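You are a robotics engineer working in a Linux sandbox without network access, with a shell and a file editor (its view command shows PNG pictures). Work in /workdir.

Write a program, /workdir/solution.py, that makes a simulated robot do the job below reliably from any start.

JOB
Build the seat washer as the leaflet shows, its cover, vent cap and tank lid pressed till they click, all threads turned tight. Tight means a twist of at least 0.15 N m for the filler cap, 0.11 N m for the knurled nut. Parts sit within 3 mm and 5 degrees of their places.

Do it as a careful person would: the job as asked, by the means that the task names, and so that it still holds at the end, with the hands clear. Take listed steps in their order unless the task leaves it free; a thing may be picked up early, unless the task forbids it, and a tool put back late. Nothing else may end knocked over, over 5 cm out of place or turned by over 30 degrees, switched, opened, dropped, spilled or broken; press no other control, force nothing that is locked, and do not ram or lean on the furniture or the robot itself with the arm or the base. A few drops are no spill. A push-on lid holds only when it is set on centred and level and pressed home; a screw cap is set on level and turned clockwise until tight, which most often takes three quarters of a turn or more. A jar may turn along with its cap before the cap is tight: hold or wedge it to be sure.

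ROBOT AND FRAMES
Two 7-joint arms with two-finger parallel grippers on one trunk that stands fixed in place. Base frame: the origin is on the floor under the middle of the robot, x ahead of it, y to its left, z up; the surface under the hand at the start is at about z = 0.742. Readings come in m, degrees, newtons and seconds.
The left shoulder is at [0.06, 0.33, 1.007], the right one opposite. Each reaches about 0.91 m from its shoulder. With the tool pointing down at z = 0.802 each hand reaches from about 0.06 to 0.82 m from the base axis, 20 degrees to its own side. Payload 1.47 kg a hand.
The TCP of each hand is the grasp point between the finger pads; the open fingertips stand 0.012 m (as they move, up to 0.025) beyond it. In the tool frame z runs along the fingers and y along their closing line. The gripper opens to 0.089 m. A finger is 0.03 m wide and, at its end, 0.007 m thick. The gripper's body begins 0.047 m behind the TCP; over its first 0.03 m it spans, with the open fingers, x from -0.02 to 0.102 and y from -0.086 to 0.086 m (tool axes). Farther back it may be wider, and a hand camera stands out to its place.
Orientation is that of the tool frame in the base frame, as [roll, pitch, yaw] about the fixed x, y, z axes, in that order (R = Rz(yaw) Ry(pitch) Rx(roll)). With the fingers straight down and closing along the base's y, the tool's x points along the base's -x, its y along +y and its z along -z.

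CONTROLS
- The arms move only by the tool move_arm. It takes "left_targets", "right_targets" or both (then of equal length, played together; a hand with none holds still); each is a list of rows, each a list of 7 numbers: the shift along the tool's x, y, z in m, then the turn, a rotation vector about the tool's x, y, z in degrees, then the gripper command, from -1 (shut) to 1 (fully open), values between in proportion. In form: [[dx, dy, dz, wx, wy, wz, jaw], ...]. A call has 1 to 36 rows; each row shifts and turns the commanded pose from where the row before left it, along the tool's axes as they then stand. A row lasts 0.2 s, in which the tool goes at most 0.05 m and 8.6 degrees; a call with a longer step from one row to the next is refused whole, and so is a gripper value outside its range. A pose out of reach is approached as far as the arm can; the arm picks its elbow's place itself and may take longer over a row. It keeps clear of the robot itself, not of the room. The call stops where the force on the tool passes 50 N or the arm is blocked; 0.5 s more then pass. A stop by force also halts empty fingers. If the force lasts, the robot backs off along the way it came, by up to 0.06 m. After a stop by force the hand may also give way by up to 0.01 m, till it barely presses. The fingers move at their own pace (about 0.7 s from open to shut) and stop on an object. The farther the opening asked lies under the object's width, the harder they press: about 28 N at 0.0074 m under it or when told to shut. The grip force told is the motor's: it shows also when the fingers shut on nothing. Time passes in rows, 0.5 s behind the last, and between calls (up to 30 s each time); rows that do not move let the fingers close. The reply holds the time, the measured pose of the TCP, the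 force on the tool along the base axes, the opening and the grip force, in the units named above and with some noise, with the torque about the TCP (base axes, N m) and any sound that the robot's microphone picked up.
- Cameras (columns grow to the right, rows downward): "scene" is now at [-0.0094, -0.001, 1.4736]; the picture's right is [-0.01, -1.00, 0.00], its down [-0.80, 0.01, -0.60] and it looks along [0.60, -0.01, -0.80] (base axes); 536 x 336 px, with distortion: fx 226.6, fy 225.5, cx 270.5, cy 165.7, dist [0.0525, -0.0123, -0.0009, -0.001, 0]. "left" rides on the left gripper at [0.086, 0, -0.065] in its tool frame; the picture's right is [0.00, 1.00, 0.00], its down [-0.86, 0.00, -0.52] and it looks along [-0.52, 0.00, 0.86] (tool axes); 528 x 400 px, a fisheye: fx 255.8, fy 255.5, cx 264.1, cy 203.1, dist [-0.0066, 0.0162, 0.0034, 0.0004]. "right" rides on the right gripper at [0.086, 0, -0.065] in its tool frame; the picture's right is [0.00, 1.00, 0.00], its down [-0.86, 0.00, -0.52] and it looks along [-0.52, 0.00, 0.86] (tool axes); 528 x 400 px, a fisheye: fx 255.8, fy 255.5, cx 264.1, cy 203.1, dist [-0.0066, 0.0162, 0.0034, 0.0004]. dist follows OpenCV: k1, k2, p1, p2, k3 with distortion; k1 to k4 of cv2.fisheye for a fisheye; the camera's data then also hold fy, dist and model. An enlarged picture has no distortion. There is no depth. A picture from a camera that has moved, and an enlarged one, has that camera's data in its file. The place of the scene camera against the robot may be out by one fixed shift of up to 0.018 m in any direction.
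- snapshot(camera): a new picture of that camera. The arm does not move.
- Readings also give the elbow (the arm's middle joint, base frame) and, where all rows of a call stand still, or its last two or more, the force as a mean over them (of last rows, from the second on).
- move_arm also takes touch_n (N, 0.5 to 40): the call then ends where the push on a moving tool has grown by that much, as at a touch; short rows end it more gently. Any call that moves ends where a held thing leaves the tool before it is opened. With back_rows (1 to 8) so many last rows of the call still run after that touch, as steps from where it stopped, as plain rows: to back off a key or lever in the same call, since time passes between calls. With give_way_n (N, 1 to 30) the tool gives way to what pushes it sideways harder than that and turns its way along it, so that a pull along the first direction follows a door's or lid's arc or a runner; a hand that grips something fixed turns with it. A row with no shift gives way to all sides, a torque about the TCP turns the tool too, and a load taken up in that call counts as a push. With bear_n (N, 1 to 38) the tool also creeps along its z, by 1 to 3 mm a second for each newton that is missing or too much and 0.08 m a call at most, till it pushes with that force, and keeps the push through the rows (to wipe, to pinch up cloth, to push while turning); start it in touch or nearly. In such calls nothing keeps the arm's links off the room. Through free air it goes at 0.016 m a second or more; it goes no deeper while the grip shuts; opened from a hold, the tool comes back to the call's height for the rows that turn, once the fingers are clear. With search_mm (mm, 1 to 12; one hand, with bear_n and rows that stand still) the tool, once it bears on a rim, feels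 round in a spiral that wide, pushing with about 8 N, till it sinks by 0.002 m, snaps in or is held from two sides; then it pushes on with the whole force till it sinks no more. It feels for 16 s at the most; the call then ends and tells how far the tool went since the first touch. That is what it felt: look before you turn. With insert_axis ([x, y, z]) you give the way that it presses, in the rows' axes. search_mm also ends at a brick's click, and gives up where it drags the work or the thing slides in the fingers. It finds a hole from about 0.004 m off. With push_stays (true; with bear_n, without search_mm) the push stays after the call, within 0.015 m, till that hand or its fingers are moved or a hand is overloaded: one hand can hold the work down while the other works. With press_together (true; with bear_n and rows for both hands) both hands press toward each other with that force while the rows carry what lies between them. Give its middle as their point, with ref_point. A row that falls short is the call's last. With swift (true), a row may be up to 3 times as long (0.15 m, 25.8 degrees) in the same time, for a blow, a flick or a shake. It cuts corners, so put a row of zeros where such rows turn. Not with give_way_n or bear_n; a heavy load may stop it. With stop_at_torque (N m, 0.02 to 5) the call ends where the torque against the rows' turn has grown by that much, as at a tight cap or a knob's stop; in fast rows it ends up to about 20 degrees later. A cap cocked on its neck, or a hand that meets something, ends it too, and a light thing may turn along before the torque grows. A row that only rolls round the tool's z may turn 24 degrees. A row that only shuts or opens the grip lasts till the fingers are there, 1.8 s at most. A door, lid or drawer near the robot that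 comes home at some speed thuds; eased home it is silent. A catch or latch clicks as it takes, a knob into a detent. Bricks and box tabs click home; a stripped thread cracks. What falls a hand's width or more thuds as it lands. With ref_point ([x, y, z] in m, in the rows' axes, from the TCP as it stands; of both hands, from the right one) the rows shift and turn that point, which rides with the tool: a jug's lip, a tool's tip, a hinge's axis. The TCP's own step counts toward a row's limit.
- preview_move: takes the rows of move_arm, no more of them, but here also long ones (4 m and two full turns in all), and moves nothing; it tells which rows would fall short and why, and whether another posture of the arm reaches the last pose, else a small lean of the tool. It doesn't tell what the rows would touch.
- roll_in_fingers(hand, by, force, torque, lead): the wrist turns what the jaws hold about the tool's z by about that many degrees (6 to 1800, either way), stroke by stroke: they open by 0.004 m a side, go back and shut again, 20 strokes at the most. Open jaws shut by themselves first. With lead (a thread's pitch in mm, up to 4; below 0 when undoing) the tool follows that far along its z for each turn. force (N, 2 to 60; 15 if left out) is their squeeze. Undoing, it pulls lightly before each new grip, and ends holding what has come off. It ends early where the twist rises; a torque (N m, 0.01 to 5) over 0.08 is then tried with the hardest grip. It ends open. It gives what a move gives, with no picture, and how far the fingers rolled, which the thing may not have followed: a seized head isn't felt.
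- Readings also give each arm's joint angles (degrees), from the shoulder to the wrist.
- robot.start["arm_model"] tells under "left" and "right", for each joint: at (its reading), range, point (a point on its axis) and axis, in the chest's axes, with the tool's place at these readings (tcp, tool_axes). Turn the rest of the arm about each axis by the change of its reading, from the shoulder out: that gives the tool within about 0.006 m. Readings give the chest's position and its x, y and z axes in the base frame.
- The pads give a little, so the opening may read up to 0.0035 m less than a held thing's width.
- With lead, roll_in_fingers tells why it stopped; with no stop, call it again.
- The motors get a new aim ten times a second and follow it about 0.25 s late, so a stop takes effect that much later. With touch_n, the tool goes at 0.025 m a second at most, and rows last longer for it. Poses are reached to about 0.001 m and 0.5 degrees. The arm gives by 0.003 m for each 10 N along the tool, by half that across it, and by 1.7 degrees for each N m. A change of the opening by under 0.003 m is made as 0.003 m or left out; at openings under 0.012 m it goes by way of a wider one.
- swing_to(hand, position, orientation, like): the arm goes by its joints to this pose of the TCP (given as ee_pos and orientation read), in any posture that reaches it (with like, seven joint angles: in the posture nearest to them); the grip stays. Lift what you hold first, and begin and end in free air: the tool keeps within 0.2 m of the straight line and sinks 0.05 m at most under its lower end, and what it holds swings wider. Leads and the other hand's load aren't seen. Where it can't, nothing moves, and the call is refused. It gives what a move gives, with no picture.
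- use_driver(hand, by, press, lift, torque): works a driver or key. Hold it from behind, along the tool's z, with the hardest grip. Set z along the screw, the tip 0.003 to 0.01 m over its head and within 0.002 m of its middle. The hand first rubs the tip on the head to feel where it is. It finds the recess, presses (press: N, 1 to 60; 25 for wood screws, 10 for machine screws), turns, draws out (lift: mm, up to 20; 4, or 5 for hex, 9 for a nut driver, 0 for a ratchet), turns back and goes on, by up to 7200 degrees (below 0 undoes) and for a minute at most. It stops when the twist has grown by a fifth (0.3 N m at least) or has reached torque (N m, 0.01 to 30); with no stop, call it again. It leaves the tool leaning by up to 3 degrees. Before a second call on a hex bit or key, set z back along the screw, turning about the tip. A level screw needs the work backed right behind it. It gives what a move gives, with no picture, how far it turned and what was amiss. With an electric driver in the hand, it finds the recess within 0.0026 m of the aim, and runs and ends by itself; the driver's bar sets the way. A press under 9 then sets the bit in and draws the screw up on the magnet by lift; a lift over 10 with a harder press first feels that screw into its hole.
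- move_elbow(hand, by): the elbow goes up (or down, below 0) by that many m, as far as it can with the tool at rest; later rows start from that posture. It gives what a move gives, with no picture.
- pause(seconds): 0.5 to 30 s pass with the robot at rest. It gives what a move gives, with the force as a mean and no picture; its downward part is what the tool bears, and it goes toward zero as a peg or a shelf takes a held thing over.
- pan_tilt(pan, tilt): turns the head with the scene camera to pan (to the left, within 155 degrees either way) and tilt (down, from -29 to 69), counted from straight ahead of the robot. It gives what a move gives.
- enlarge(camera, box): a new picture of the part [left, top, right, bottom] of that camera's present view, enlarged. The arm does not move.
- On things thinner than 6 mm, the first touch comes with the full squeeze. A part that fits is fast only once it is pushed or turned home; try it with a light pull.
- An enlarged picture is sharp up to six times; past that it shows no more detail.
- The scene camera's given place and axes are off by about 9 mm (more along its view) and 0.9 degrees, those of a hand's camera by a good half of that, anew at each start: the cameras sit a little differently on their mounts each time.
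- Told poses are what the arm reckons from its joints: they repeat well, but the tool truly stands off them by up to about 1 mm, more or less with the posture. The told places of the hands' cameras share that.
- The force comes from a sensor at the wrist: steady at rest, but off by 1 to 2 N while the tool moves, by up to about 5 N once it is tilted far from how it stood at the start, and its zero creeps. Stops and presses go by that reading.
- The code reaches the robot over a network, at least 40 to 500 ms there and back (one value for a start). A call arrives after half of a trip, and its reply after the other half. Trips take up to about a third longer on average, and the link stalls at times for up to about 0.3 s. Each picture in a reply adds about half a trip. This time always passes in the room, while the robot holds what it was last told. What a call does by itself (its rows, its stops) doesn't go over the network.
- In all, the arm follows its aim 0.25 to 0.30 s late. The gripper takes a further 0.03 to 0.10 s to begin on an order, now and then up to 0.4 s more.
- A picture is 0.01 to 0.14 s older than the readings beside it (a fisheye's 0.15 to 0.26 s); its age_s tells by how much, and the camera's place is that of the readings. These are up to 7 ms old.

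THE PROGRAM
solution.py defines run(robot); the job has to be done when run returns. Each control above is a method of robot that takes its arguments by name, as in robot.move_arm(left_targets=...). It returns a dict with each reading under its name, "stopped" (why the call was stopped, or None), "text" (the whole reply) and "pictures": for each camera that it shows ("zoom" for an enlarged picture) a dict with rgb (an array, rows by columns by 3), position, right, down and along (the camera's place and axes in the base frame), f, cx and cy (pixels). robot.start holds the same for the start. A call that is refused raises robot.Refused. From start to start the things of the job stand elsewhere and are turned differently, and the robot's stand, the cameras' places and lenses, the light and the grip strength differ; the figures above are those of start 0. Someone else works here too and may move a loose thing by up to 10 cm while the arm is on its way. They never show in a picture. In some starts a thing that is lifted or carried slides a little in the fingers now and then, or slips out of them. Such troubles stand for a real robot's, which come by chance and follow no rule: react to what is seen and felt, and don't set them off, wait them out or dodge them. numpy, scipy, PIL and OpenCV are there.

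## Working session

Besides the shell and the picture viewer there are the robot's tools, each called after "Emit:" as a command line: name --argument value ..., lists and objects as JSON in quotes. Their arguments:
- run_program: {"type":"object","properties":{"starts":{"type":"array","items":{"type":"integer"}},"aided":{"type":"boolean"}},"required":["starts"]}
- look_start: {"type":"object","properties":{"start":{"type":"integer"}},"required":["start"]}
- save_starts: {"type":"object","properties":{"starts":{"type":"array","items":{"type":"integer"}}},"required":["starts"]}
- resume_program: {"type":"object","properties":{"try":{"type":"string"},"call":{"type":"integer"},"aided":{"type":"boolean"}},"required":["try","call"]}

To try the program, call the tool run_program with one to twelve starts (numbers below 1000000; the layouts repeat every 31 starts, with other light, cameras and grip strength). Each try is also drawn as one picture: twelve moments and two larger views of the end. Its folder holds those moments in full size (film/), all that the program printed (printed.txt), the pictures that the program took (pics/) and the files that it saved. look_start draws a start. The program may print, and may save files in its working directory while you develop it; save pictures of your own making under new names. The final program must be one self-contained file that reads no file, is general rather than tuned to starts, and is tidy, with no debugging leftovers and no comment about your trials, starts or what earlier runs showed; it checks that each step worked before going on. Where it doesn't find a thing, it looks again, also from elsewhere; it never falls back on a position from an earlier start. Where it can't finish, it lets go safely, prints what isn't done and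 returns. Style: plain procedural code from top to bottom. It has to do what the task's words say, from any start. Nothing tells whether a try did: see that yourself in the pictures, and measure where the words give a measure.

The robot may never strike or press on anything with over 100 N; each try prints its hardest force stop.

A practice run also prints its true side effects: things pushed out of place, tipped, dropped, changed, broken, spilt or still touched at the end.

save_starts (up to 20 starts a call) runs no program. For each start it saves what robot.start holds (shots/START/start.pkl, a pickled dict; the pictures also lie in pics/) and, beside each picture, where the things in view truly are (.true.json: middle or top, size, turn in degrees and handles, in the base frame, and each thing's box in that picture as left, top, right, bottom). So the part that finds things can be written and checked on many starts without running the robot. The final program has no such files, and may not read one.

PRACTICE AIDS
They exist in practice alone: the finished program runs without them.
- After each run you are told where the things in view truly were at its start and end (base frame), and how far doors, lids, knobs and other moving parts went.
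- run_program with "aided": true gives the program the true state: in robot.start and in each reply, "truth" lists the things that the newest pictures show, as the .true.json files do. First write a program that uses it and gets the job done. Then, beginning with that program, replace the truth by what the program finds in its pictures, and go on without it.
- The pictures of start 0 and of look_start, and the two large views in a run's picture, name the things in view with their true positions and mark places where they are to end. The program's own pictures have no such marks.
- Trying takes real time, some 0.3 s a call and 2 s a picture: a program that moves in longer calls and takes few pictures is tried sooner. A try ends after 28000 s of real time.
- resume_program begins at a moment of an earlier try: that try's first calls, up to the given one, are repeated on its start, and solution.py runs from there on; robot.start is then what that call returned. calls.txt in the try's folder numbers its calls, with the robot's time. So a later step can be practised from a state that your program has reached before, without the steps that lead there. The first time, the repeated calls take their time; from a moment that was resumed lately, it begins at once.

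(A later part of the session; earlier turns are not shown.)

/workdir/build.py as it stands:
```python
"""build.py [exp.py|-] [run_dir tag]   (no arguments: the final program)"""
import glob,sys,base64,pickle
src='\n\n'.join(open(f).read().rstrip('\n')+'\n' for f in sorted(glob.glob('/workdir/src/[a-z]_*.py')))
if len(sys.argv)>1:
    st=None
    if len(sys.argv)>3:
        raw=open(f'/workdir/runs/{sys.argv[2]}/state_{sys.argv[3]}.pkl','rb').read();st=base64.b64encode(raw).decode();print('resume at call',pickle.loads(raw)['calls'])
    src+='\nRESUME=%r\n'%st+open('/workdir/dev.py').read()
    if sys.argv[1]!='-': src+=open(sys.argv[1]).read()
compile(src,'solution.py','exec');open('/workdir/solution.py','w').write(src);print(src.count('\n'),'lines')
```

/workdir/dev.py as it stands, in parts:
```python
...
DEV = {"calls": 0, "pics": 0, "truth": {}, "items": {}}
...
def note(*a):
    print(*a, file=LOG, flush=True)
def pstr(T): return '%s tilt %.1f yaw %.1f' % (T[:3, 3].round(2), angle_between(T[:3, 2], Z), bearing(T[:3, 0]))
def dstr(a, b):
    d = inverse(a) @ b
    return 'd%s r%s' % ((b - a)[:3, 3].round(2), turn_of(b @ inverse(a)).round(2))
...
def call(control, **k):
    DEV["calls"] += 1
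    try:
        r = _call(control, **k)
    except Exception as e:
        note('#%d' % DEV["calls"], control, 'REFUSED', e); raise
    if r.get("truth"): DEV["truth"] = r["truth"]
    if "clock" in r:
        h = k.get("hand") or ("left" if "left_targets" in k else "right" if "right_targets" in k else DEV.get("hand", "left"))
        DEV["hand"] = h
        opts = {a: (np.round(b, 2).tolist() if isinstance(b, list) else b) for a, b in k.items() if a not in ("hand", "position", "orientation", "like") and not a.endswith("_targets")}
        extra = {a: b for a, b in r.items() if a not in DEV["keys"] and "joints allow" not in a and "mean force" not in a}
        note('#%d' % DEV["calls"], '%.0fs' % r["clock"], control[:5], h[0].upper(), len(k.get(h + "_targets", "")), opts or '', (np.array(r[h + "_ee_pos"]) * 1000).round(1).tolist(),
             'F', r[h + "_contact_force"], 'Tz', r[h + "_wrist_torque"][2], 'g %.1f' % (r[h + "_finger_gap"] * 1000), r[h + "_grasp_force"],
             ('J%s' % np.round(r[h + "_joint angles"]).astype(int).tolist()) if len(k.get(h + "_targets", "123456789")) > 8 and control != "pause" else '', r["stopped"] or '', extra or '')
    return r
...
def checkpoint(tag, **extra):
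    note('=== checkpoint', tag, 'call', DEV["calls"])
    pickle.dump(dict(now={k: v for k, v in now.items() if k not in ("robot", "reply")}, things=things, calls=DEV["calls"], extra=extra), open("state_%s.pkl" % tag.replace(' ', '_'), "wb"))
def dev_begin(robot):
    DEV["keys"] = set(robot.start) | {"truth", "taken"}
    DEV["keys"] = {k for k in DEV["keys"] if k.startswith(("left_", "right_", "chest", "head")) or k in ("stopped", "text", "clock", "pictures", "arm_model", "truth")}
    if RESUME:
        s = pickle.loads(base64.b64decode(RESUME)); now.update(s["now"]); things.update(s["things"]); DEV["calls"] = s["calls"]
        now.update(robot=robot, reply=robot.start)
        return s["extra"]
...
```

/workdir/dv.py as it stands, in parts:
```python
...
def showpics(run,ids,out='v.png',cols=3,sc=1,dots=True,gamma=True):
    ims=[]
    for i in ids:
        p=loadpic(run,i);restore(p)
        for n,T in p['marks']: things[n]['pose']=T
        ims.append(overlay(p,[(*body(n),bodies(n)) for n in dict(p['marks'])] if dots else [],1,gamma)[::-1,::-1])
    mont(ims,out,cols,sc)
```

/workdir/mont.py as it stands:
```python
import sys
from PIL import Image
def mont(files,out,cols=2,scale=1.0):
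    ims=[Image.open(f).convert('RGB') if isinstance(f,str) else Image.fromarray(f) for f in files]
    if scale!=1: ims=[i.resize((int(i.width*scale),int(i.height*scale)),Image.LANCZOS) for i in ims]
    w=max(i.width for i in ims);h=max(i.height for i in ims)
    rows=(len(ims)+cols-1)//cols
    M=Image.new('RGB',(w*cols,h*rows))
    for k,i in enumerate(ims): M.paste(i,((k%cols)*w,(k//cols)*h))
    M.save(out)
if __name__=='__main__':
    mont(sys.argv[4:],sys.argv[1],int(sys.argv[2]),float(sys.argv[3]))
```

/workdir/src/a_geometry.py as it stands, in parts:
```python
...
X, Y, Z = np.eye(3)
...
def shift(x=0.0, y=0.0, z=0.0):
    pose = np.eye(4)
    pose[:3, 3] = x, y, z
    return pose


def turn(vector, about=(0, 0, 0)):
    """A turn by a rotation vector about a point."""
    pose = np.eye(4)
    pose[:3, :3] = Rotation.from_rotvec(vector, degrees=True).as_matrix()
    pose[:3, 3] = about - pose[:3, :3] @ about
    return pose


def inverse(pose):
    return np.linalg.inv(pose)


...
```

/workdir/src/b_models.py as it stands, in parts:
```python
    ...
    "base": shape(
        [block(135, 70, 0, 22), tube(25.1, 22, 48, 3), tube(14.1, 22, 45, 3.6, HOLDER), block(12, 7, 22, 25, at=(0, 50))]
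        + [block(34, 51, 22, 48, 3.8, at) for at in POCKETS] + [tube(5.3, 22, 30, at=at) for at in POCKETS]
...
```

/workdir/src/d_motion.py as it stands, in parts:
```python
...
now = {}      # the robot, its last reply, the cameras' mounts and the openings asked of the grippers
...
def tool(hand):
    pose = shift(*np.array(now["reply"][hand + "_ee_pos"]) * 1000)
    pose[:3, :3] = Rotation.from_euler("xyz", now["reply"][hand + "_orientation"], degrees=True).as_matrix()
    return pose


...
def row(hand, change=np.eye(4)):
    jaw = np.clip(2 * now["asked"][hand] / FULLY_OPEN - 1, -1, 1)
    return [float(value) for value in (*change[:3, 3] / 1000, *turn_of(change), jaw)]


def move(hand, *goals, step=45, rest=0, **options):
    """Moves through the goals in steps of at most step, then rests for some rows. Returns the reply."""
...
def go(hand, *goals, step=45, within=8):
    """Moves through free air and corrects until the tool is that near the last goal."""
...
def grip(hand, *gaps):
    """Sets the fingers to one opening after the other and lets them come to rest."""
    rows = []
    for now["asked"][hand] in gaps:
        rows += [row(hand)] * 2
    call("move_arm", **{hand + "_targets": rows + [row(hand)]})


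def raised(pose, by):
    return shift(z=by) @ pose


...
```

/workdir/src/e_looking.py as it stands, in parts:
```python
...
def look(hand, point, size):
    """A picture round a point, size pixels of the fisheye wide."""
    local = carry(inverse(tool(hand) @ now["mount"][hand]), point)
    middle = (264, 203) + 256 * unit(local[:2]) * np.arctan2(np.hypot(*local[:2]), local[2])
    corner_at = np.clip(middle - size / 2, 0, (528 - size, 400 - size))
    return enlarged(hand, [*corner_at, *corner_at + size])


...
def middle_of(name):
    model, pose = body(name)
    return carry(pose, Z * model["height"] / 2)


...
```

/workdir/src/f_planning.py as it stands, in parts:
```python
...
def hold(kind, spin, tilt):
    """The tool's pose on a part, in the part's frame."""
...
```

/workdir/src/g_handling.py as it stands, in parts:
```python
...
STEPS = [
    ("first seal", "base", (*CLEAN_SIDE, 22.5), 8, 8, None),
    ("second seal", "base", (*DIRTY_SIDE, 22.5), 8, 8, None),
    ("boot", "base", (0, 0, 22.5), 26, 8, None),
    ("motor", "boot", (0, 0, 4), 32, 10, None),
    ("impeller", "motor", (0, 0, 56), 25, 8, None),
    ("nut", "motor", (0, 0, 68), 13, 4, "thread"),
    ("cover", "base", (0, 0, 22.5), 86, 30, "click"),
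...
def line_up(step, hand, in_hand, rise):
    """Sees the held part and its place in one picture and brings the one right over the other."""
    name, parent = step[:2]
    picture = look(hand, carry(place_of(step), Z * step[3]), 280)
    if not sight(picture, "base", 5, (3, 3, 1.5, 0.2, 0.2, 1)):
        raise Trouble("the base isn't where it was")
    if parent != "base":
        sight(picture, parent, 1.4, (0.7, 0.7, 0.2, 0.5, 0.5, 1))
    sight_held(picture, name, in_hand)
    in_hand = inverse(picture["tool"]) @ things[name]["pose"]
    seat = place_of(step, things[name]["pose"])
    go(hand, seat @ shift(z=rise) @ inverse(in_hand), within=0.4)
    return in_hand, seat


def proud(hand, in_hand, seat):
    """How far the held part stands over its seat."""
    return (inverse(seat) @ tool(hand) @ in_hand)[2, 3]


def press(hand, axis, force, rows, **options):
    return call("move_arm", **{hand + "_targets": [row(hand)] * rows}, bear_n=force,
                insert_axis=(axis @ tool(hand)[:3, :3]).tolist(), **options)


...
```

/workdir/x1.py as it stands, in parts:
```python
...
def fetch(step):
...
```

```bash
cd /workdir; cut -c1-230 runs/013_start0/log.txt | sed 's/move_ //; s/Tz [-0-9.]* //'
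```

```text
#1 2s L 3  [563.9, 236.3, 989.4] F [0.0, 0.1, 0.1] g 20.4 0.0   
#2 picture left
#3 4s L 3  [563.9, 236.3, 989.4] F [0.0, 0.0, -0.1] g 88.8 0.0   
#4 picture left
mount left d[ 1.02  1.64 -6.1 ] r[-0.41  0.03 -0.24]
#5 7s R 3  [430.4, -172.3, 1070.4] F [0.0, -0.1, 0.0] g 19.6 0.1   
#6 picture right
#7 9s R 3  [430.4, -172.3, 1070.4] F [0.1, -0.1, 0.0] g 88.5 0.0   
#8 picture right
mount right d[-0.31  2.95 -0.15] r[ 0.63 -0.52 -0.32]
=== checkpoint begin call 8
plan first seal 21.704648991639107 right [382.   -11.   768.16] tilt 180.0 yaw 48.0 [581.06  21.17 790.66] tilt 180.0 yaw 48.0
#9 15s swing L 0  [380.2, 500.2, 1041.6] F [-0.4, -0.3, -0.2] g 88.8 0.0 J[-64, -36, 24, 137, 26, 68, -50]  
#10 18s swing R 0  [382.2, -10.8, 991.9] F [0.4, -0.1, 0.4] g 88.5 0.0 J[49, -4, -4, 117, 0, 67, -3]  
#11 21s R 8  [381.6, -11.0, 785.8] F [0.3, 0.3, 0.1] g 40.0 0.0   
#12 picture right
   sight first seal 0.97 d[ 0.72  0.06 -0.06] r[-0.05  0.09 -0.  ] [382.72 -10.94 741.94] tilt 0.1 yaw -57.0
#13 22s R 3  [382.5, -11.2, 784.5] F [0.1, -0.1, -0.1] g 40.0 0.1   
#14 24s R 3  [382.8, -10.4, 786.3] F [0.1, 0.0, -0.1] g 40.0 0.1   
#15 25s R 3  [382.9, -10.5, 785.1] F [-0.2, 0.0, 0.0] g 40.0 0.0   
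#16 27s R 6 {'touch_n': 5} [383.1, -10.8, 768.4] F [0.1, 0.0, 0.0] g 40.0 0.0   
#17 29s R 5  [383.1, -10.8, 768.6] F [0.1, -0.1, 0.5] g 24.1 2.2   
#18 31s R 4  [382.8, -11.0, 793.6] F [0.1, 0.1, -0.1] g 24.1 2.6   
#19 34s R 13  [581.3, 21.6, 807.3] F [0.0, 0.0, 0.1] g 24.1 2.3 J[36, 41, -3, 85, 2, 54, -15]  
#20 picture right
   sight base 0.82 d[ 0.22 -0.76 -1.1 ] r[ 0.39 -0.02  0.2 ] [586.22 -73.76 740.9 ] tilt 0.4 yaw -86.8
   held first seal 0.93 d[ 0.32  0.09 -0.19] r[-0.08 -0.93 -0.04]
#21 36s R 3  [580.6, 20.1, 800.6] F [0.2, -0.1, 0.1] g 24.1 2.3   
#22 37s R 3  [580.5, 19.0, 800.7] F [-0.1, 0.0, -0.2] g 24.1 2.1   
#23 39s R 3  [580.5, 19.8, 800.9] F [-0.1, 0.1, 0.1] g 24.1 1.9   
#24 40s R 3  [580.4, 19.9, 801.0] F [0.4, 0.0, 0.1] g 24.1 2.4   
=== checkpoint first seal over call 24
#25 42s R 7 {'touch_n': 4} [581.2, 20.1, 791.8] F [-0.3, -0.3, 0.5] g 24.9 3.8  stopped in row 7 (right hand): the force on the tool changed by as much as was asked; the commanded pose now lies on the row's line, as
proud 1.2866088134579954 d[0.68 0.36 1.29] r[ 0.04 -0.21 -0.1 ]
#26 45s R 8 {'bear_n': 8, 'insert_axis': [-0.01, -0.0, 1.0]} [581.3, 20.2, 791.7] F [-4.1, -2.5, 8.1] g 24.9 4.1   
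proud 1.1861263799619266 d[0.82 0.43 1.19] r[-0.03 -0.29 -0.1 ]
=== checkpoint first seal in call 26
#27 47s R 3  [581.1, 20.0, 791.7] F [-0.1, -0.2, 0.1] g 33.6 0.1   
#28 48s R 5  [580.8, 19.8, 822.0] F [0.1, 0.0, -0.3] g 33.6 0.0   
#29 picture right
   sight first seal 0.94 d[ 0.23 -0.07  1.97] r[-1.14  0.61  0.  ] [581.19  20.16 766.01] tilt 1.0 yaw -56.8
=== checkpoint first seal done call 29
plan second seal 23.230640579194855 right [521.   136.   768.16] tilt 180.0 yaw 53.0 [ 591.47 -168.25  788.92] tilt 179.6 yaw 48.2
#30 51s R 6  [581.5, 19.3, 992.4] F [0.2, 0.2, -0.2] g 33.6 0.1   
#31 52s swing R 0  [521.6, 136.1, 991.8] F [0.2, 0.1, -0.5] g 33.6 0.1 J[44, 41, 2, 55, -1, 84, -7]  
#32 55s R 8  [519.9, 135.6, 785.6] F [0.0, 0.0, 0.1] g 39.5 0.1   
#33 picture right
   sight second seal 0.95 d[ 1.14 -0.82 -0.01] r[-0.04  0.07 -0.  ] [522.14 135.18 741.99] tilt 0.1 yaw -7.0
#34 56s R 3  [522.5, 135.1, 785.8] F [-0.3, 0.0, 0.2] g 39.5 0.1   
#35 58s R 6 {'touch_n': 5} [522.3, 134.7, 768.4] F [0.0, 0.0, 0.0] g 39.5 0.1   
#36 61s R 5  [522.4, 134.8, 768.6] F [-0.1, 0.0, 0.1] g 24.1 3.1   
#37 62s R 4  [522.1, 135.5, 793.7] F [-0.1, -0.1, -0.4] g 24.1 3.1   
#38 66s R 15  [591.3, -168.5, 805.4] F [0.2, 0.1, -0.1] g 24.1 3.5 J[21, 28, -5, 108, 3, 44, -33]  
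#39 picture right
   sight base 0.86 d[-0.05  0.16  0.78] r[-0.13  0.01 -0.02] [586.17 -73.61 741.69] tilt 0.3 yaw -86.8
   held second seal 0.95 d[-0.21  0.1  -0.09] r[-0.22 -0.92 -0.11]
#40 68s R 3  [591.4, -168.7, 800.3] F [-0.1, 0.1, -0.1] g 24.1 2.8   
#41 69s R 3  [591.4, -168.7, 800.3] F [0.0, 0.1, 0.1] g 24.1 2.9   
#42 70s R 3  [591.6, -167.6, 800.4] F [-0.2, 0.0, -0.1] g 24.1 3.0   
#43 72s R 3  [590.4, -168.6, 800.4] F [-0.1, -0.2, -0.1] g 24.1 2.6   
=== checkpoint second seal over call 43
#44 74s R 7 {'touch_n': 4} [590.9, -168.7, 791.8] F [-0.2, -0.2, 0.7] g 24.1 3.6  stopped in row 7 (right hand): the force on the tool changed by as much as was asked; the commanded pose now lies on the row's line, 
proud 1.5224829049358277 d[-0.27 -0.38  1.52] r[0.08 0.07 0.01]
#45 76s R 8 {'bear_n': 8, 'insert_axis': [-0.02, 0.01, 1.0]} [591.0, -168.6, 791.7] F [-4.8, -1.4, 9.4] g 24.1 4.2   
proud 1.4219733212328691 d[-0.13 -0.31  1.42] r[ 0.02 -0.   -0.09]
=== checkpoint second seal in call 45
#46 78s R 3  [590.8, -168.8, 791.7] F [-0.1, -0.1, -0.1] g 33.9 0.1   
#47 80s R 5  [590.7, -168.6, 822.0] F [-0.2, -0.2, -0.1] g 33.9 0.0   
#48 picture right
   sight second seal 0.99 d[0.22 0.31 2.27] r[-0.98  0.54  0.  ] [ 591.62 -167.55  766.03] tilt 0.9 yaw -11.8
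=== checkpoint second seal done call 48
plan boot 14.063664295143377 right [453.   106.   793.21] tilt 180.0 yaw 82.0 [586.16 -73.94 815.39] tilt 179.7 yaw 33.2
#49 83s R 6  [590.6, -167.5, 992.2] F [0.0, 0.1, 0.1] g 33.9 0.0   
#50 84s swing R 0  [451.6, 106.8, 991.3] F [0.1, -0.1, 0.2] g 33.9 0.1 J[47, 22, 2, 84, -1, 74, -34]  
#51 86s R 7  [453.4, 105.8, 812.2] F [-0.2, -0.2, 0.0] g 56.8 0.0   
#52 picture right
   sight boot 0.94 d[ 1.36 -0.3   0.1 ] r[-0.19  0.01  0.  ] [454.36 105.7  742.1 ] tilt 0.2 yaw 82.0
#53 88s R 3  [454.8, 105.7, 812.6] F [0.0, -0.4, 0.1] g 56.8 0.1   
#54 90s R 3  [454.6, 105.9, 811.4] F [0.0, 0.1, 0.0] g 56.8 0.1   
#55 92s R 6 {'touch_n': 5} [454.0, 106.0, 793.3] F [-0.2, -0.3, 0.2] g 56.8 0.0   
#56 94s R 5  [454.5, 106.0, 794.2] F [0.4, -0.1, 1.2] g 39.5 2.0   
#57 95s R 4  [453.8, 106.2, 818.0] F [-0.3, -0.4, -0.3] g 39.5 1.8   
#58 98s R 11  [586.1, -74.5, 850.4] F [-0.3, -0.2, -0.2] g 39.5 1.9 J[34, 29, -10, 98, 6, 53, -12]  
#59 picture right
   sight base 0.76 d[ 0.02 -0.2  -0.5 ] r[-0.09 -0.04  0.  ] [586.19 -73.81 741.19] tilt 0.2 yaw -86.8
   held boot 0.87 d[-0.05 -0.06  0.05] r[ 0.25  0.06 -0.01]
#60 100s R 3  [586.2, -74.3, 844.3] F [0.0, -0.2, -0.2] g 39.5 2.1   
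#61 102s R 3  [586.3, -73.1, 843.8] F [0.0, -0.1, -0.4] g 39.5 2.0   
#62 103s R 3  [585.9, -74.4, 843.5] F [-0.1, -0.3, -0.5] g 39.5 1.3   
#63 104s R 3  [585.9, -73.3, 843.5] F [0.0, -0.1, -0.2] g 39.5 1.7   
=== checkpoint boot over call 63
#64 109s R 16 {'touch_n': 4} [586.3, -72.9, 816.7] F [-0.2, -0.2, 0.0] g 39.5 1.8 J[34, 32, -10, 98, 7, 50, -12] stopped in row 16 (right hand): the force on the tool changed by as much as was asked; the commanded pos
proud 0.8593596558791532 d[-0.19  0.94  0.86] r[0.11 0.26 0.  ]
#65 111s R 8 {'bear_n': 8, 'insert_axis': [0.01, -0.0, 1.0]} [587.1, -73.6, 814.4] F [-2.4, -1.0, 7.9] g 40.0 2.5   
proud -1.4402357111079098 d[ 0.81  0.27 -1.44] r[ 0.13  0.04 -0.1 ]
=== checkpoint boot in call 65
#66 113s R 3  [586.9, -73.7, 814.5] F [-0.2, -0.1, 0.1] g 50.4 0.1   
#67 115s R 5  [586.8, -73.2, 844.1] F [0.1, 0.0, -0.1] g 50.4 0.0   
#68 picture right
   sight boot 0.89 d[0.57 0.61 2.87] r[0.23 0.07 0.  ] [586.74 -73.26 766.56] tilt 0.4 yaw 33.2
=== checkpoint boot done call 68
plan motor 13.905016525396555 right [463.   -93.   801.39] tilt 180.0 yaw 57.0 [586.77 -73.71 829.95] tilt 179.6 yaw 33.2
#69 118s R 6  [586.5, -73.2, 992.5] F [0.2, 0.2, 0.0] g 50.4 0.0   
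#70 119s swing R 0  [462.3, -93.1, 991.2] F [0.2, 0.2, -0.2] g 50.4 0.1 J[36, -2, -5, 115, 0, 67, -26]  
#71 122s R 7  [463.3, -92.6, 831.6] F [-0.1, 0.0, 0.0] g 50.4 0.0   
#72 picture right
   sight motor 0.76 d[ 0.91 -0.6  -1.26] r[-0.07 -0.03 -0.01] [463.91 -93.6  740.74] tilt 0.1 yaw 117.0
#73 123s R 3  [463.4, -94.0, 828.5] F [-0.1, -0.1, 0.3] g 50.4 0.1   
#74 126s R 8 {'touch_n': 5} [464.1, -93.6, 800.7] F [0.2, 0.0, 0.0] g 50.4 0.0   
#75 128s R 5  [464.1, -93.4, 800.9] F [-0.1, 0.1, 0.1] g 35.3 27.4   
#76 129s R 4  [463.8, -93.4, 825.8] F [0.0, -0.3, -2.5] g 35.3 27.2   
#77 132s R 10  [586.8, -73.9, 870.5] F [0.1, 0.0, -2.1] g 35.3 27.8 J[27, 28, -1, 96, 1, 56, -8]  
#78 picture right
   sight base 0.83 d[ 0.16 -0.09 -0.4 ] r[-0.03  0.11 -0.04] [586.35 -73.9  740.79] tilt 0.2 yaw -86.9
   sight boot 0.7 d[-0.7  -0.43 -0.03] r[-0.34  0.23  0.01] [586.25 -73.77 766.12] tilt 0.4 yaw 33.2
   held motor 0.78 d[-0.57 -0.38 -0.26] r[ 0.59 -0.7   0.01]
#79 134s R 3  [586.8, -73.3, 864.3] F [-0.1, 0.0, -2.1] g 35.3 27.4   
#80 136s R 3  [586.9, -73.3, 863.8] F [0.0, -0.1, -1.8] g 35.3 27.2   
#81 137s R 3  [586.9, -73.3, 864.0] F [0.0, -0.1, -2.1] g 35.3 27.4   
#82 138s R 3  [586.8, -74.5, 864.4] F [0.0, 0.1, -2.1] g 35.3 26.7   
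=== checkpoint motor over call 82
#83 140s R 19 {'touch_n': 4} [586.5, -73.3, 857.6] F [0.1, -0.4, -2.6] g 35.3 27.2 J[27, 28, -1, 97, 0, 54, -7] stopped in row 6 (right hand): the force on the tool changed by as much as was asked; the commanded pose 
proud 27.575802938907863 d[ 0.    0.03 27.58] r[-0.22 -0.1  -0.  ]
#84 143s R 8 {'bear_n': 10, 'insert_axis': [-0.01, -0.01, 1.0]} [587.5, -73.6, 829.3] F [-2.0, -1.0, 4.7] g 35.3 27.5   
proud -0.7170436318007987 d[ 1.   -0.27 -0.72] r[-0.22 -0.1  -0.  ]
=== checkpoint motor in call 84
#85 145s R 3  [587.7, -73.5, 829.0] F [0.1, 0.0, 0.1] g 43.7 0.0   
#86 146s R 5  [586.4, -73.7, 860.4] F [0.0, 0.3, -0.1] g 43.7 0.1   
#87 picture right
   sight motor 0.83 d[ 1.46  0.03 -0.27] r[ 0.   -0.39  0.  ] [587.74 -73.74 769.85] tilt 0.0 yaw 93.6
=== checkpoint motor done call 87
plan impeller 7.431546540789602 right [462.    31.   766.68] tilt 180.0 yaw 1.0 [587.71 -73.77 850.53] tilt 180.0 yaw 18.6
#88 149s R 5  [586.9, -74.1, 992.1] F [0.1, 0.2, 0.0] g 43.7 0.1   
#89 151s swing R 0  [461.9, 31.5, 992.4] F [0.1, -0.2, -0.1] g 43.7 0.0 J[40, 13, 2, 97, 0, 70, 41]  
#90 153s R 8  [461.3, 30.3, 786.8] F [0.1, 0.1, 0.0] g 60.8 0.0   
#91 picture right
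   sight impeller 0.86 d[ 1.54 -0.24  0.05] r[0.03 0.05 0.  ] [463.54  30.76 742.05] tilt 0.1 yaw 106.0
#92 155s R 3  [463.9, 30.6, 787.3] F [0.2, 0.2, 0.2] g 60.8 0.1   
#93 157s R 7 {'touch_n': 5} [463.2, 30.8, 767.2] F [0.3, 0.0, 0.4] g 60.8 0.1   
#94 159s R 5  [463.2, 30.9, 766.2] F [0.2, 0.1, 0.4] g 45.6 22.4   
#95 161s R 4  [463.3, 30.9, 791.4] F [-0.1, 0.0, 0.1] g 45.6 22.4   
#96 164s R 10  [588.5, -74.1, 882.3] F [0.2, -0.2, 0.0] g 45.6 21.6 J[27, 27, -2, 95, 1, 58, 6]  
#97 picture right
   sight base 0.82 d[ 0.18  0.07 -0.03] r[-0.   -0.1   0.04] [586.53 -73.83 740.76] tilt 0.1 yaw -86.8
   sight motor 0.85 d[ 0.09  0.02 -0.14] r[0.12 0.05 0.  ] [587.96 -73.64 769.69] tilt 0.2 yaw 93.6
   held impeller 0.8 d[0.15 0.08 0.27] r[ 0.02 -0.22  0.  ]
#98 166s R 3  [587.4, -74.1, 877.8] F [0.3, -0.1, 0.0] g 45.6 22.2   
#99 167s R 3  [587.4, -74.0, 876.6] F [0.3, -0.2, 0.1] g 45.6 21.8   
#100 168s R 3  [587.4, -73.9, 876.8] F [0.4, -0.3, 0.0] g 45.6 22.2   
=== checkpoint impeller over call 100
#101 172s R 15 {'touch_n': 4} [587.0, -73.6, 852.2] F [0.2, -0.3, 0.8] g 45.6 21.9 J[28, 28, -2, 98, 1, 53, 7] stopped in row 15 (right hand): the force on the tool changed by as much as was asked; the commanded pose 
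proud 2.103322630838754 d[-0.06  0.34  2.1 ] r[-0.05 -0.45  0.  ]
#102 175s R 8 {'bear_n': 8, 'insert_axis': [-0.01, -0.0, 1.0]} [587.8, -72.9, 851.2] F [-1.2, -0.9, 7.7] g 45.6 22.2   
proud 1.10308830375644 d[0.81 1.11 1.11] r[ 0.11 -0.6   0.  ]
=== checkpoint impeller in call 102
#103 177s R 3  [587.3, -73.0, 851.8] F [0.4, -0.2, 0.3] g 54.9 0.1   
#104 179s R 5  [587.0, -73.4, 880.4] F [0.4, -0.2, 0.2] g 54.9 0.0   
#105 picture right
   sight impeller 0.86 d[0.6  0.85 2.26] r[-0.45  1.2   0.  ] [588.48 -72.94 827.95] tilt 1.2 yaw 123.7
=== checkpoint impeller done call 105
```

```bash
cd /workdir; sed -i 's/22\.5), /24), /; s/(0, 0, 56), 25/(0, 0, 57.5), 24/; s/(0, 0, 68), 13/(0, 0, 69.5), 12/' src/g_handling.py
sed -i 's/within=0.4/within=0.7/' src/g_handling.py
sed -i 's/block(135, 70, 0, 22)/block(135, 70, 0, 24)/; s/block(12, 7, 22, 25, at/block(12, 7, 22, 27, at/' src/b_models.py
python3 - <<'E'
s=open('dev.py').read()
s=s.replace('''r["stopped"] or '', extra''','''(r["stopped"] or '').replace("the force on the tool changed by as much as was asked","TOUCH").split("; the commanded")[0], extra''')
open('dev.py','w').write(s)
s=open('x1.py').read()
open('xlib.py','w').write(s[:s.index('def run')])
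s=open('build.py').read()
s=s.replace("open('/workdir/dev.py').read()","open('/workdir/dev.py').read()+open('/workdir/xlib.py').read()")
open('build.py','w').write(s)
E
cat > x2.py <<'E'
def run(robot):
    dev_begin(robot);step=STEPS[5];name='nut'
    hand,in_hand,seat=fetch(step)
    checkpoint(name+' over',hand=hand,in_hand=in_hand,seat=seat)
    move(hand,seat@shift(z=-3)@inverse(in_hand),step=2,touch_n=4);note('proud',proud(hand,in_hand,seat),dstr(seat,tool(hand)@in_hand))
    r=press(hand,-seat[:3,2],4,6);note('proud',proud(hand,in_hand,seat),dstr(seat,tool(hand)@in_hand))
    checkpoint(name+' in',hand=hand,in_hand=in_hand,seat=seat)
    look(hand,middle_of('motor')+Z*30,160)
    for k in range(3):
        r=call('roll_in_fingers',hand=hand,by=360,force=20,torque=0.16,lead=1.0);note(r['text'][:600].split('clock')[0]);note('proud',proud(hand,in_hand,seat))
        look(hand,middle_of('motor')+Z*30,160)
E
python3 build.py x2.py 013_start0 impeller_done
```

```text
resume at call 105
933 lines
```

Emit:
resume_program --try "013_start0" --call 105 --aided true

```text
start 0: the program ran to its end; ended at 289 s after 23 calls; force stops 0; side effects: none; picture: runs/014_start0/film.png
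truly, at the start (base frame, m): washer base middle [0.586, -0.073, 0.766], turned -87.0 degrees; tank seal middle [0.382, -0.011, 0.746], turned -57.0 degrees; tank seal middle [0.521, 0.136, 0.746], turned -7.0 degrees; clean tank middle [0.648, 0.149, 0.799], turned 78.0 degrees; strainer middle [0.7, 0.02, 0.753], turned -45.0 degrees; waste tank middle [0.664, -0.361, 0.79], turned 71.0 degrees; float middle [0.462, -0.286, 0.751], turned -85.0 degrees; motor boot middle [0.453, 0.106, 0.76], turned 82.0 degrees; motor middle [0.463, -0.093, 0.782], turned 117.0 degrees; impeller middle [0.462, 0.031, 0.748], turned 106.0 degrees; foam filter middle [0.396, -0.238, 0.751], turned -7.0 degrees; brush nozzle middle [0.39, -0.122, 0.786], turned 82.0 degrees; filler cap middle [0.594, 0.249, 0.754], turned -25.0 degrees; tank lid middle [0.54, -0.373, 0.756], turned -117.0 degrees; knurled nut middle [0.415, 0.21, 0.748], turned 31.0 degrees; motor cover middle [0.458, -0.165, 0.794], turned -95.0 degrees
truly, at the end (base frame, m): washer base middle [0.586, -0.073, 0.766], turned -87.0 degrees; tank seal middle [0.58, 0.021, 0.77], turned -60.0 degrees; tank seal middle [0.591, -0.167, 0.77], turned -19.0 degrees; clean tank middle [0.648, 0.149, 0.799], turned 78.0 degrees; strainer middle [0.7, 0.02, 0.753], turned -45.0 degrees; waste tank middle [0.664, -0.361, 0.79], turned 71.0 degrees; float middle [0.462, -0.286, 0.751], turned -85.0 degrees; motor boot middle [0.586, -0.073, 0.784], turned 17.0 degrees; motor middle [0.585, -0.073, 0.811], turned 58.0 degrees; impeller middle [0.585, -0.074, 0.834], turned 89.0 degrees; foam filter middle [0.396, -0.238, 0.751], turned -7.0 degrees; brush nozzle middle [0.39, -0.122, 0.786], turned 82.0 degrees; filler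 cap middle [0.594, 0.249, 0.754], turned -25.0 degrees; tank lid middle [0.54, -0.373, 0.756], turned -117.0 degrees; knurled nut middle [0.585, -0.073, 0.849], turned 18.0 degrees; motor cover middle [0.458, -0.165, 0.794], turned -95.0 degrees
```

```bash
cd /workdir; cut -c1-500 runs/014_start0/log.txt | sed 's/move_ //'; python3 -c "
from dv import *
import glob
showpics('014_start0',[int(f[-8:-4]) for f in sorted(glob.glob('runs/014_start0/p0*.pkl'))],cols=3,sc=.8)"
```

```text
plan nut 27.274366125623814 right [416.2  210.72 769.92] tilt 176.0 yaw 31.0 [589.15 -73.44 867.11] tilt 176.1 yaw 18.6
#106 181s R 5  [587.2, -73.1, 992.5] F [0.2, -0.3, 0.1] Tz 0.0 g 54.9 0.0   
#107 183s swing R 0  [415.4, 211.6, 992.0] F [0.5, -0.2, 0.4] Tz -0.01 g 54.9 0.0 J[55, 44, 2, 48, 0, 91, 26]  
#108 186s R 8  [417.1, 210.1, 790.7] F [0.1, -0.1, 0.3] Tz 0.0 g 35.6 0.0   
#109 picture right
   sight nut 0.96 d[ 1.54 -0.1  -0.21] r[-0.1   0.12 -0.  ] [416.54 209.9  741.79] tilt 0.2 yaw 31.0
#110 187s R 3  [417.4, 210.7, 791.2] F [0.3, -0.2, -0.1] Tz -0.01 g 35.6 0.1   
#111 190s R 7 {'touch_n': 5} [418.1, 211.3, 769.3] F [0.5, -0.1, -0.1] Tz 0.0 g 35.6 0.0   
#112 192s R 5  [418.1, 211.1, 769.3] F [0.7, -0.1, 0.1] Tz 0.0 g 22.1 27.4   
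#113 193s R 4  [417.9, 210.9, 794.9] F [0.3, -0.3, -0.5] Tz 0.0 g 22.1 27.2   
#114 197s R 14  [589.8, -73.4, 886.9] F [0.4, -0.4, -0.1] Tz 0.0 g 22.1 27.4 J[31, 30, -7, 88, 4, 65, 5]  
#115 picture right
   sight base 0.81 d[-0.36 -0.15  0.21] r[-0.09 -0.06  0.04] [586.17 -73.98 740.97] tilt 0.1 yaw -86.8
   sight motor 0 d[0. 0. 0.] r[-0.  0. -0.] [587.57 -73.75 769.9 ] tilt 0.2 yaw 93.7
   held nut 0.98 d[-0.48  0.04  0.38] r[ 0.02 -1.1  -0.  ]
#116 199s R 3  [588.4, -73.4, 880.7] F [0.3, -0.2, -0.2] Tz 0.0 g 22.1 27.4   
#117 200s R 3  [589.5, -73.4, 881.8] F [0.4, -0.2, -0.1] Tz 0.0 g 22.1 27.5   
#118 202s R 3  [589.5, -73.3, 880.6] F [0.2, -0.1, -0.3] Tz 0.0 g 22.1 27.6   
#119 203s R 3  [588.2, -73.3, 881.5] F [0.4, 0.0, -0.2] Tz 0.0 g 22.1 27.4   
=== checkpoint nut over call 119
#120 205s R 9 {'touch_n': 4} [589.1, -72.9, 873.2] F [0.2, -0.1, 0.2] Tz 0.0 g 22.1 26.8 J[31, 30, -7, 92, 4, 61, 4] stopped in row 6 (right hand): TOUCH {'stopped in row 6 (right hand)': "the force on the tool changed by as much as was asked; the commanded pose now lies on the row's line, as far along as the tool got"}
proud 5.898347271453861 d[-0.01  0.41  5.9 ] r[ 0.19  0.07 -0.01]
#121 207s R 6 {'bear_n': 4, 'insert_axis': [0.05, 0.0, 1.0]} [589.5, -72.8, 872.9] F [-0.6, -0.7, 3.7] Tz 0.0 g 22.1 27.0   
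proud 5.597255531593749 d[0.39 0.51 5.6 ] r[ 0.19  0.07 -0.01]
=== checkpoint nut in call 121
#122 picture right
#123 226s roll_ R 0 {'by': 360, 'force': 20, 'torque': 0.16, 'lead': 1.0} [589.5, -72.4, 873.0] F [0.4, 0.0, 0.1] Tz 0.0 g 32.8 0.0 J[51, 34, -32, 91, 20, 63, 175]  {'fingers rolled': 360.0, 'strokes': 3}

proud 5.645487699033573
#124 picture right
#125 253s roll_ R 0 {'by': 360, 'force': 20, 'torque': 0.16, 'lead': 1.0} [589.4, -72.8, 873.7] F [0.6, 0.0, 0.2] Tz 0.0 g 32.8 0.0 J[51, 34, -32, 91, 20, 63, 175]  {'fingers rolled': 360.0, 'strokes': 3}

proud 6.345493665522376
#126 picture right
#127 289s roll_ R 0 {'by': 360, 'force': 20, 'torque': 0.16, 'lead': 1.0} [588.5, -73.6, 873.8] F [0.4, 0.1, 0.2] Tz 0.0 g 32.8 0.1 J[22, 29, 4, 92, -1, 61, 8]  {'fingers rolled': 360.0, 'strokes': 4}

proud 6.495704442381797
#128 picture right
```

View /workdir/v.png

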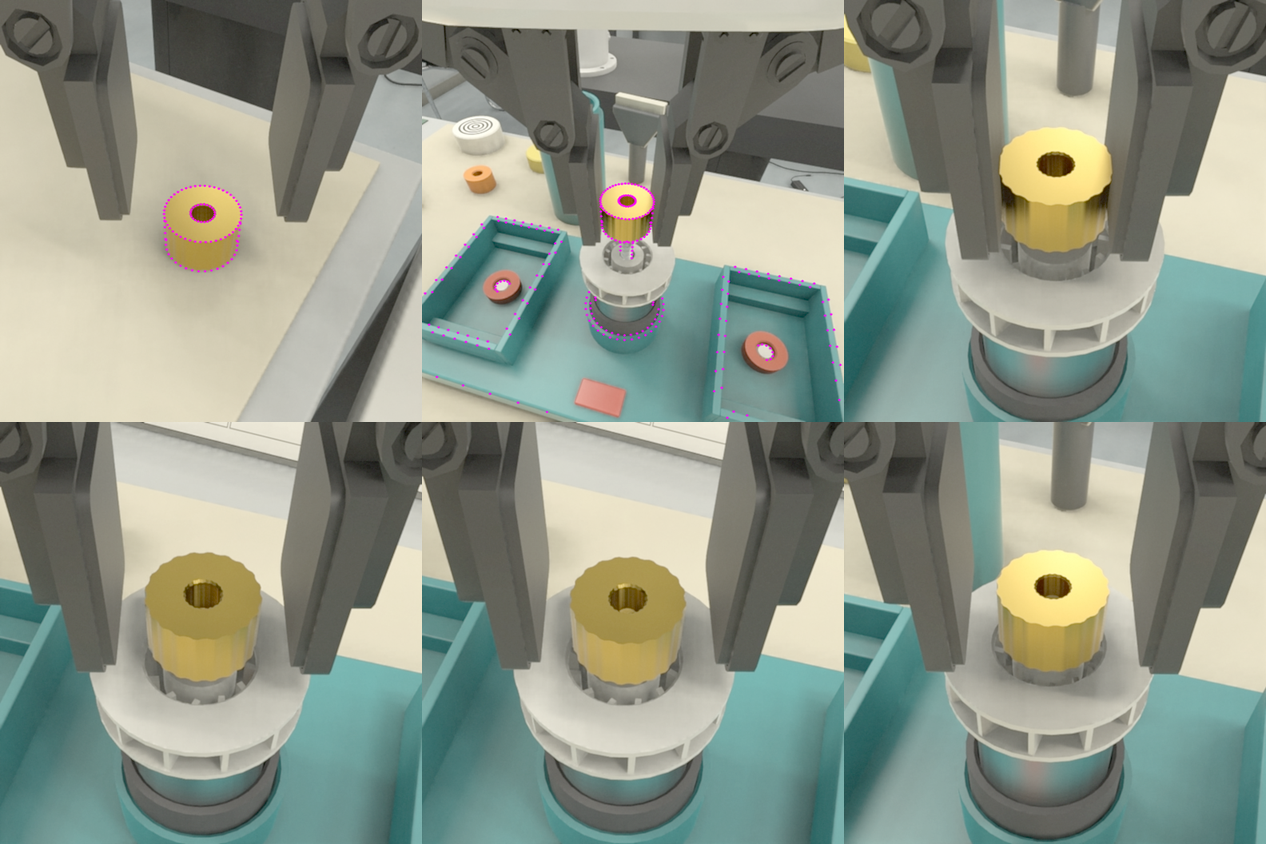

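```bash
cd /workdir; cat > x2.py <<'E'
def turn_rows(hand,seat,angle,per=8.4):
    T=tool(hand);n=int(np.ceil(abs(angle)/per));d=inverse(T)@turn(seat[:3,2]*angle/n,seat[:3,3])@T
    return [row(hand,d)]*n
def run(robot):
    e=dev_begin(robot);hand,in_hand,seat=e['hand'],e['in_hand'],e['seat'];name='nut'
    T0=tool(hand);seat=T0@in_hand;seat=shift(*seat[:3,3])
    ang=-130
    for k in range(12):
        r=call('move_arm',**{hand+'_targets':turn_rows(hand,seat,ang)},bear_n=3,insert_axis=(-Z@tool(hand)[:3,:3]).tolist(),stop_at_torque=0.16)
        note('stroke',k,pstr(tool(hand)@in_hand),r[hand+'_wrist_torque'],r['stopped'])
        if r['stopped']: break
        grip(hand,30)
        z=(tool(hand)@in_hand)[2,3]-seat[2,3]
        go(hand,raised(turn(Z*130,seat[:3,3])@T0,z),within=1)
        if k%2==0: look(hand,middle_of('motor')+Z*30,160);note([(t['name'][-5:],t['yaw'],t['centre'][2]) for t in DEV['truth'] if t['name'] in('motor','knurled nut','motor boot','impeller')])
        grip(hand,23,13);ang=-260
    call('pause',seconds=1)
    look(hand,middle_of('motor')+Z*30,160)
E
python3 build.py x2.py 014_start0 nut_in
```

```text
resume at call 121
940 lines
```

Emit:
resume_program --try "014_start0" --call 121 --aided true

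```text
start 0: the program ran to its end; ended at 446 s after 61 calls; force stops 0; side effects: sw nut is still touched; picture: runs/015_start0/film.png
truly, at the start (base frame, m): washer base middle [0.586, -0.073, 0.766], turned -87.0 degrees; tank seal middle [0.382, -0.011, 0.746], turned -57.0 degrees; tank seal middle [0.521, 0.136, 0.746], turned -7.0 degrees; clean tank middle [0.648, 0.149, 0.799], turned 78.0 degrees; strainer middle [0.7, 0.02, 0.753], turned -45.0 degrees; waste tank middle [0.664, -0.361, 0.79], turned 71.0 degrees; float middle [0.462, -0.286, 0.751], turned -85.0 degrees; motor boot middle [0.453, 0.106, 0.76], turned 82.0 degrees; motor middle [0.463, -0.093, 0.782], turned 117.0 degrees; impeller middle [0.462, 0.031, 0.748], turned 106.0 degrees; foam filter middle [0.396, -0.238, 0.751], turned -7.0 degrees; brush nozzle middle [0.39, -0.122, 0.786], turned 82.0 degrees; filler cap middle [0.594, 0.249, 0.754], turned -25.0 degrees; tank lid middle [0.54, -0.373, 0.756], turned -117.0 degrees; knurled nut middle [0.415, 0.21, 0.748], turned 31.0 degrees; motor cover middle [0.458, -0.165, 0.794], turned -95.0 degrees
truly, at the end (base frame, m): washer base middle [0.586, -0.073, 0.766], turned -87.0 degrees; tank seal middle [0.58, 0.021, 0.77], turned -60.0 degrees; tank seal middle [0.591, -0.167, 0.77], turned -19.0 degrees; clean tank middle [0.648, 0.149, 0.799], turned 78.0 degrees; strainer middle [0.7, 0.02, 0.753], turned -45.0 degrees; waste tank middle [0.664, -0.361, 0.79], turned 71.0 degrees; float middle [0.462, -0.286, 0.751], turned -85.0 degrees; motor boot middle [0.586, -0.073, 0.784], turned -53.0 degrees; motor middle [0.587, -0.072, 0.811], turned 19.0 degrees; impeller middle [0.587, -0.071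, 0.833], turned 173.0 degrees; foam filter middle [0.396, -0.238, 0.751], turned -7.0 degrees; brush nozzle middle [0.39, -0.122, 0.786], turned 82.0 degrees; filler cap middle [0.594, 0.249, 0.754], turned -25.0 degrees; tank lid middle [0.54, -0.373, 0.756], turned -117.0 degrees; knurled nut middle [0.587, -0.072, 0.846], turned -56.0 degrees; motor cover middle [0.458, -0.165, 0.794], turned -95.0 degrees
```

```bash
cd /workdir; grep -E "^stroke|^\[|bear_n" runs/015_start0/log.txt | cut -c1-220 | sed "s/'insert_axis': [^]]*\], //"; python3 -c "
from dv import *
import glob
I=[int(f[-8:-4]) for f in sorted(glob.glob('runs/015_start0/p0*.pkl'))]
showpics('015_start0',[I[0],I[2],I[-2]],cols=3,sc=.7)"
```

```text
#122 211s move_ R 16 {'bear_n': 3, 'stop_at_torque': 0.16} [586.7, -75.3, 872.5] F [0.5, 0.2, 2.7] Tz 0.01 g 22.1 27.4 J[48, 28, -27, 98, 17, 55, 126]  
stroke 0 [587.44 -73.73 844.6 ] tilt 0.4 yaw -111.7 [0.0, 0.1, 0.01] None
[(' boot', 32.0, 0.784), ('motor', 90.0, 0.811), ('eller', 121.0, 0.834), ('d nut', -112.0, 0.852)]
#127 229s move_ R 31 {'bear_n': 3, 'stop_at_torque': 0.16} [586.9, -74.6, 870.4] F [0.3, 0.3, 2.5] Tz 0.0 g 21.6 27.3 J[46, 28, -24, 99, 16, 54, 126]  
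stroke 1 [587.61 -72.81 842.51] tilt 0.2 yaw -111.6 [-0.01, 0.06, 0.0] None
#131 248s move_ R 31 {'bear_n': 3, 'stop_at_torque': 0.16} [586.4, -74.4, 868.8] F [0.2, 0.0, 2.7] Tz 0.02 g 20.4 27.8 J[45, 28, -23, 99, 15, 54, 127]  
stroke 2 [587.17 -72.58 840.91] tilt 0.3 yaw -111.5 [-0.02, 0.09, 0.02] None
[(' boot', 28.0, 0.784), ('motor', 78.0, 0.811), ('eller', 109.0, 0.834), ('d nut', 90.0, 0.851)]
#137 267s move_ R 31 {'bear_n': 3, 'stop_at_torque': 0.16} [587.1, -74.4, 867.0] F [0.3, 0.3, 2.6] Tz 0.01 g 21.3 27.8 J[42, 28, -20, 99, 14, 54, 128]  
stroke 3 [587.75 -72.64 839.11] tilt 0.1 yaw -111.7 [-0.03, 0.0, 0.01] None
#142 289s move_ R 31 {'bear_n': 3, 'stop_at_torque': 0.16} [586.6, -74.7, 864.9] F [0.2, 0.2, 2.7] Tz 0.05 g 22.1 27.4 J[41, 28, -18, 99, 12, 53, 129]  
stroke 4 [587.32 -73.28 836.99] tilt 0.7 yaw -111.5 [-0.11, 0.14, 0.05] None
[(' boot', 19.0, 0.784), ('motor', -18.0, 0.811), ('eller', -171.0, 0.833), ('d nut', -67.0, 0.849)]
#148 311s move_ R 31 {'bear_n': 3, 'stop_at_torque': 0.16} [587.1, -75.8, 865.3] F [-1.7, -0.9, 3.4] Tz 0.04 g 20.4 24.0 J[39, 28, -17, 99, 11, 54, 130]  
stroke 5 [587.67 -74.27 837.39] tilt 0.4 yaw -112.0 [-0.16, 0.26, 0.04] None
#152 332s move_ R 31 {'bear_n': 3, 'stop_at_torque': 0.16} [587.2, -75.9, 865.4] F [-0.1, -1.0, 3.9] Tz 0.01 g 20.4 23.4 J[38, 28, -16, 98, 11, 54, 130]  
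stroke 6 [587.63 -74.31 837.49] tilt 0.5 yaw -111.7 [-0.21, 0.16, 0.01] None
[(' boot', -4.0, 0.784), ('motor', -167.0, 0.811), ('eller', 167.0, 0.833), ('d nut', 141.0, 0.848)]
#158 352s move_ R 31 {'bear_n': 3, 'stop_at_torque': 0.16} [586.9, -74.9, 865.3] F [0.7, 0.0, 1.3] Tz 0.01 g 21.6 25.7 J[38, 27, -15, 99, 10, 52, 130]  
stroke 7 [587.71 -73.25 837.4 ] tilt 0.4 yaw -111.5 [-0.04, 0.12, 0.01] None
#162 370s move_ R 31 {'bear_n': 3, 'stop_at_torque': 0.16} [586.6, -76.1, 865.0] F [1.0, -0.5, 3.3] Tz 0.02 g 22.1 23.1 J[38, 27, -15, 99, 10, 53, 130]  
stroke 8 [587.25 -74.49 837.1 ] tilt 0.3 yaw -111.8 [-0.06, 0.07, 0.02] None
[(' boot', -16.0, 0.784), ('motor', 144.0, 0.811), ('eller', 117.0, 0.833), ('d nut', -15.0, 0.846)]
#167 391s move_ R 31 {'bear_n': 3, 'stop_at_torque': 0.16} [587.2, -74.8, 865.2] F [1.1, -0.7, 2.0] Tz 0.01 g 20.4 24.8 J[38, 27, -14, 99, 10, 53, 130]  
stroke 9 [587.83 -73.45 837.28] tilt 0.8 yaw -111.2 [-0.09, 0.1, 0.01] None
#172 411s move_ R 31 {'bear_n': 3, 'stop_at_torque': 0.16} [586.2, -75.8, 865.2] F [0.8, -1.8, 2.1] Tz 0.01 g 21.6 27.0 J[38, 27, -14, 99, 10, 53, 131]  
stroke 10 [586.92 -74.37 837.29] tilt 0.7 yaw -111.3 [-0.17, 0.08, 0.01] None
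[(' boot', -39.0, 0.784), ('motor', -158.0, 0.811), ('eller', 43.0, 0.834), ('d nut', -165.0, 0.846)]
#177 433s move_ R 31 {'bear_n': 3, 'stop_at_torque': 0.16} [586.8, -74.9, 865.7] F [0.5, -1.2, 1.6] Tz 0.0 g 22.1 23.1 J[37, 27, -14, 99, 10, 53, 130]  
stroke 11 [587.52 -73.22 837.8 ] tilt 0.2 yaw -111.6 [-0.14, 0.08, 0.0] None
```

View /workdir/v.png

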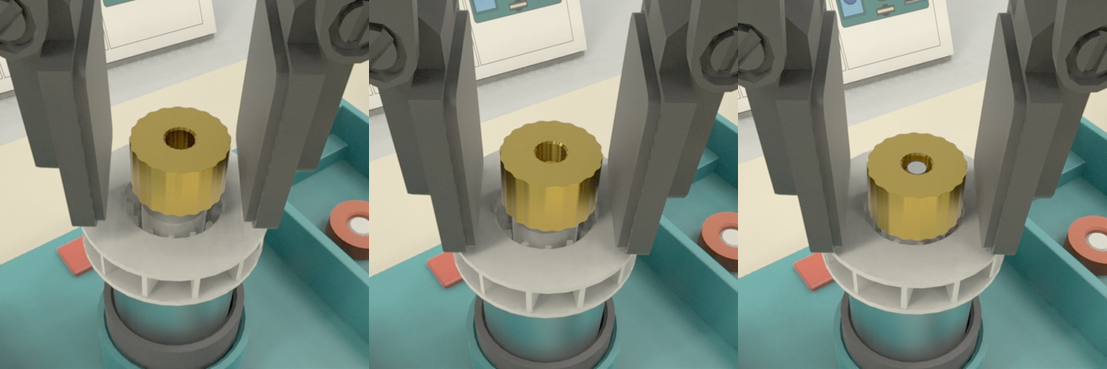

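```bash
cd /workdir; cat > x2.py <<'E'
def turn_rows(hand,seat,angle,per=8.4):
    T=tool(hand);n=int(np.ceil(abs(angle)/per));d=inverse(T)@turn(seat[:3,2]*angle/n,seat[:3,3])@T
    return [row(hand,d)]*n
def tr():
    r=call('snapshot',camera='right');note([(t['name'][-5:],t['yaw'],t['centre']) for t in DEV['truth'] if t['name'] in('motor','knurled nut','motor boot','impeller','washer base')])
def run(robot):
    e=dev_begin(robot);hand,in_hand,seat=e['hand'],e['in_hand'],e['seat'];name='nut'
    now['asked'][hand]=30;grip(hand,30)
    seat=shift(587.5,-73,840)
    go(hand,raised(tool(hand),5))
    go(hand,seat@hold('nut',0,0)@shift(z=-1),within=1);go(hand,seat@hold('nut',130,0)@shift(z=-1),within=1)
    grip(hand,23,0);tr()
    for F in (5,12,20,28,36):
        press(hand,-Z,F,5,push_stays=True)
        for k in range(3):
            r=call('move_arm',**{hand+'_targets':turn_rows(hand,seat,-15,4)},bear_n=F,push_stays=True)
            note('F',F,r[hand+'_wrist_torque'],r[hand+'_orientation'])
        tr()
    look(hand,seat[:3,3],160)
E
python3 build.py x2.py 014_start0 nut_in; tail -4 runs/015_start0/calls.txt
```

```text
resume at call 121
941 lines
179 441.7 s move_arm
180 443.9 s move_arm
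181 445.6 s pause
182 445.8 s enlarge
```

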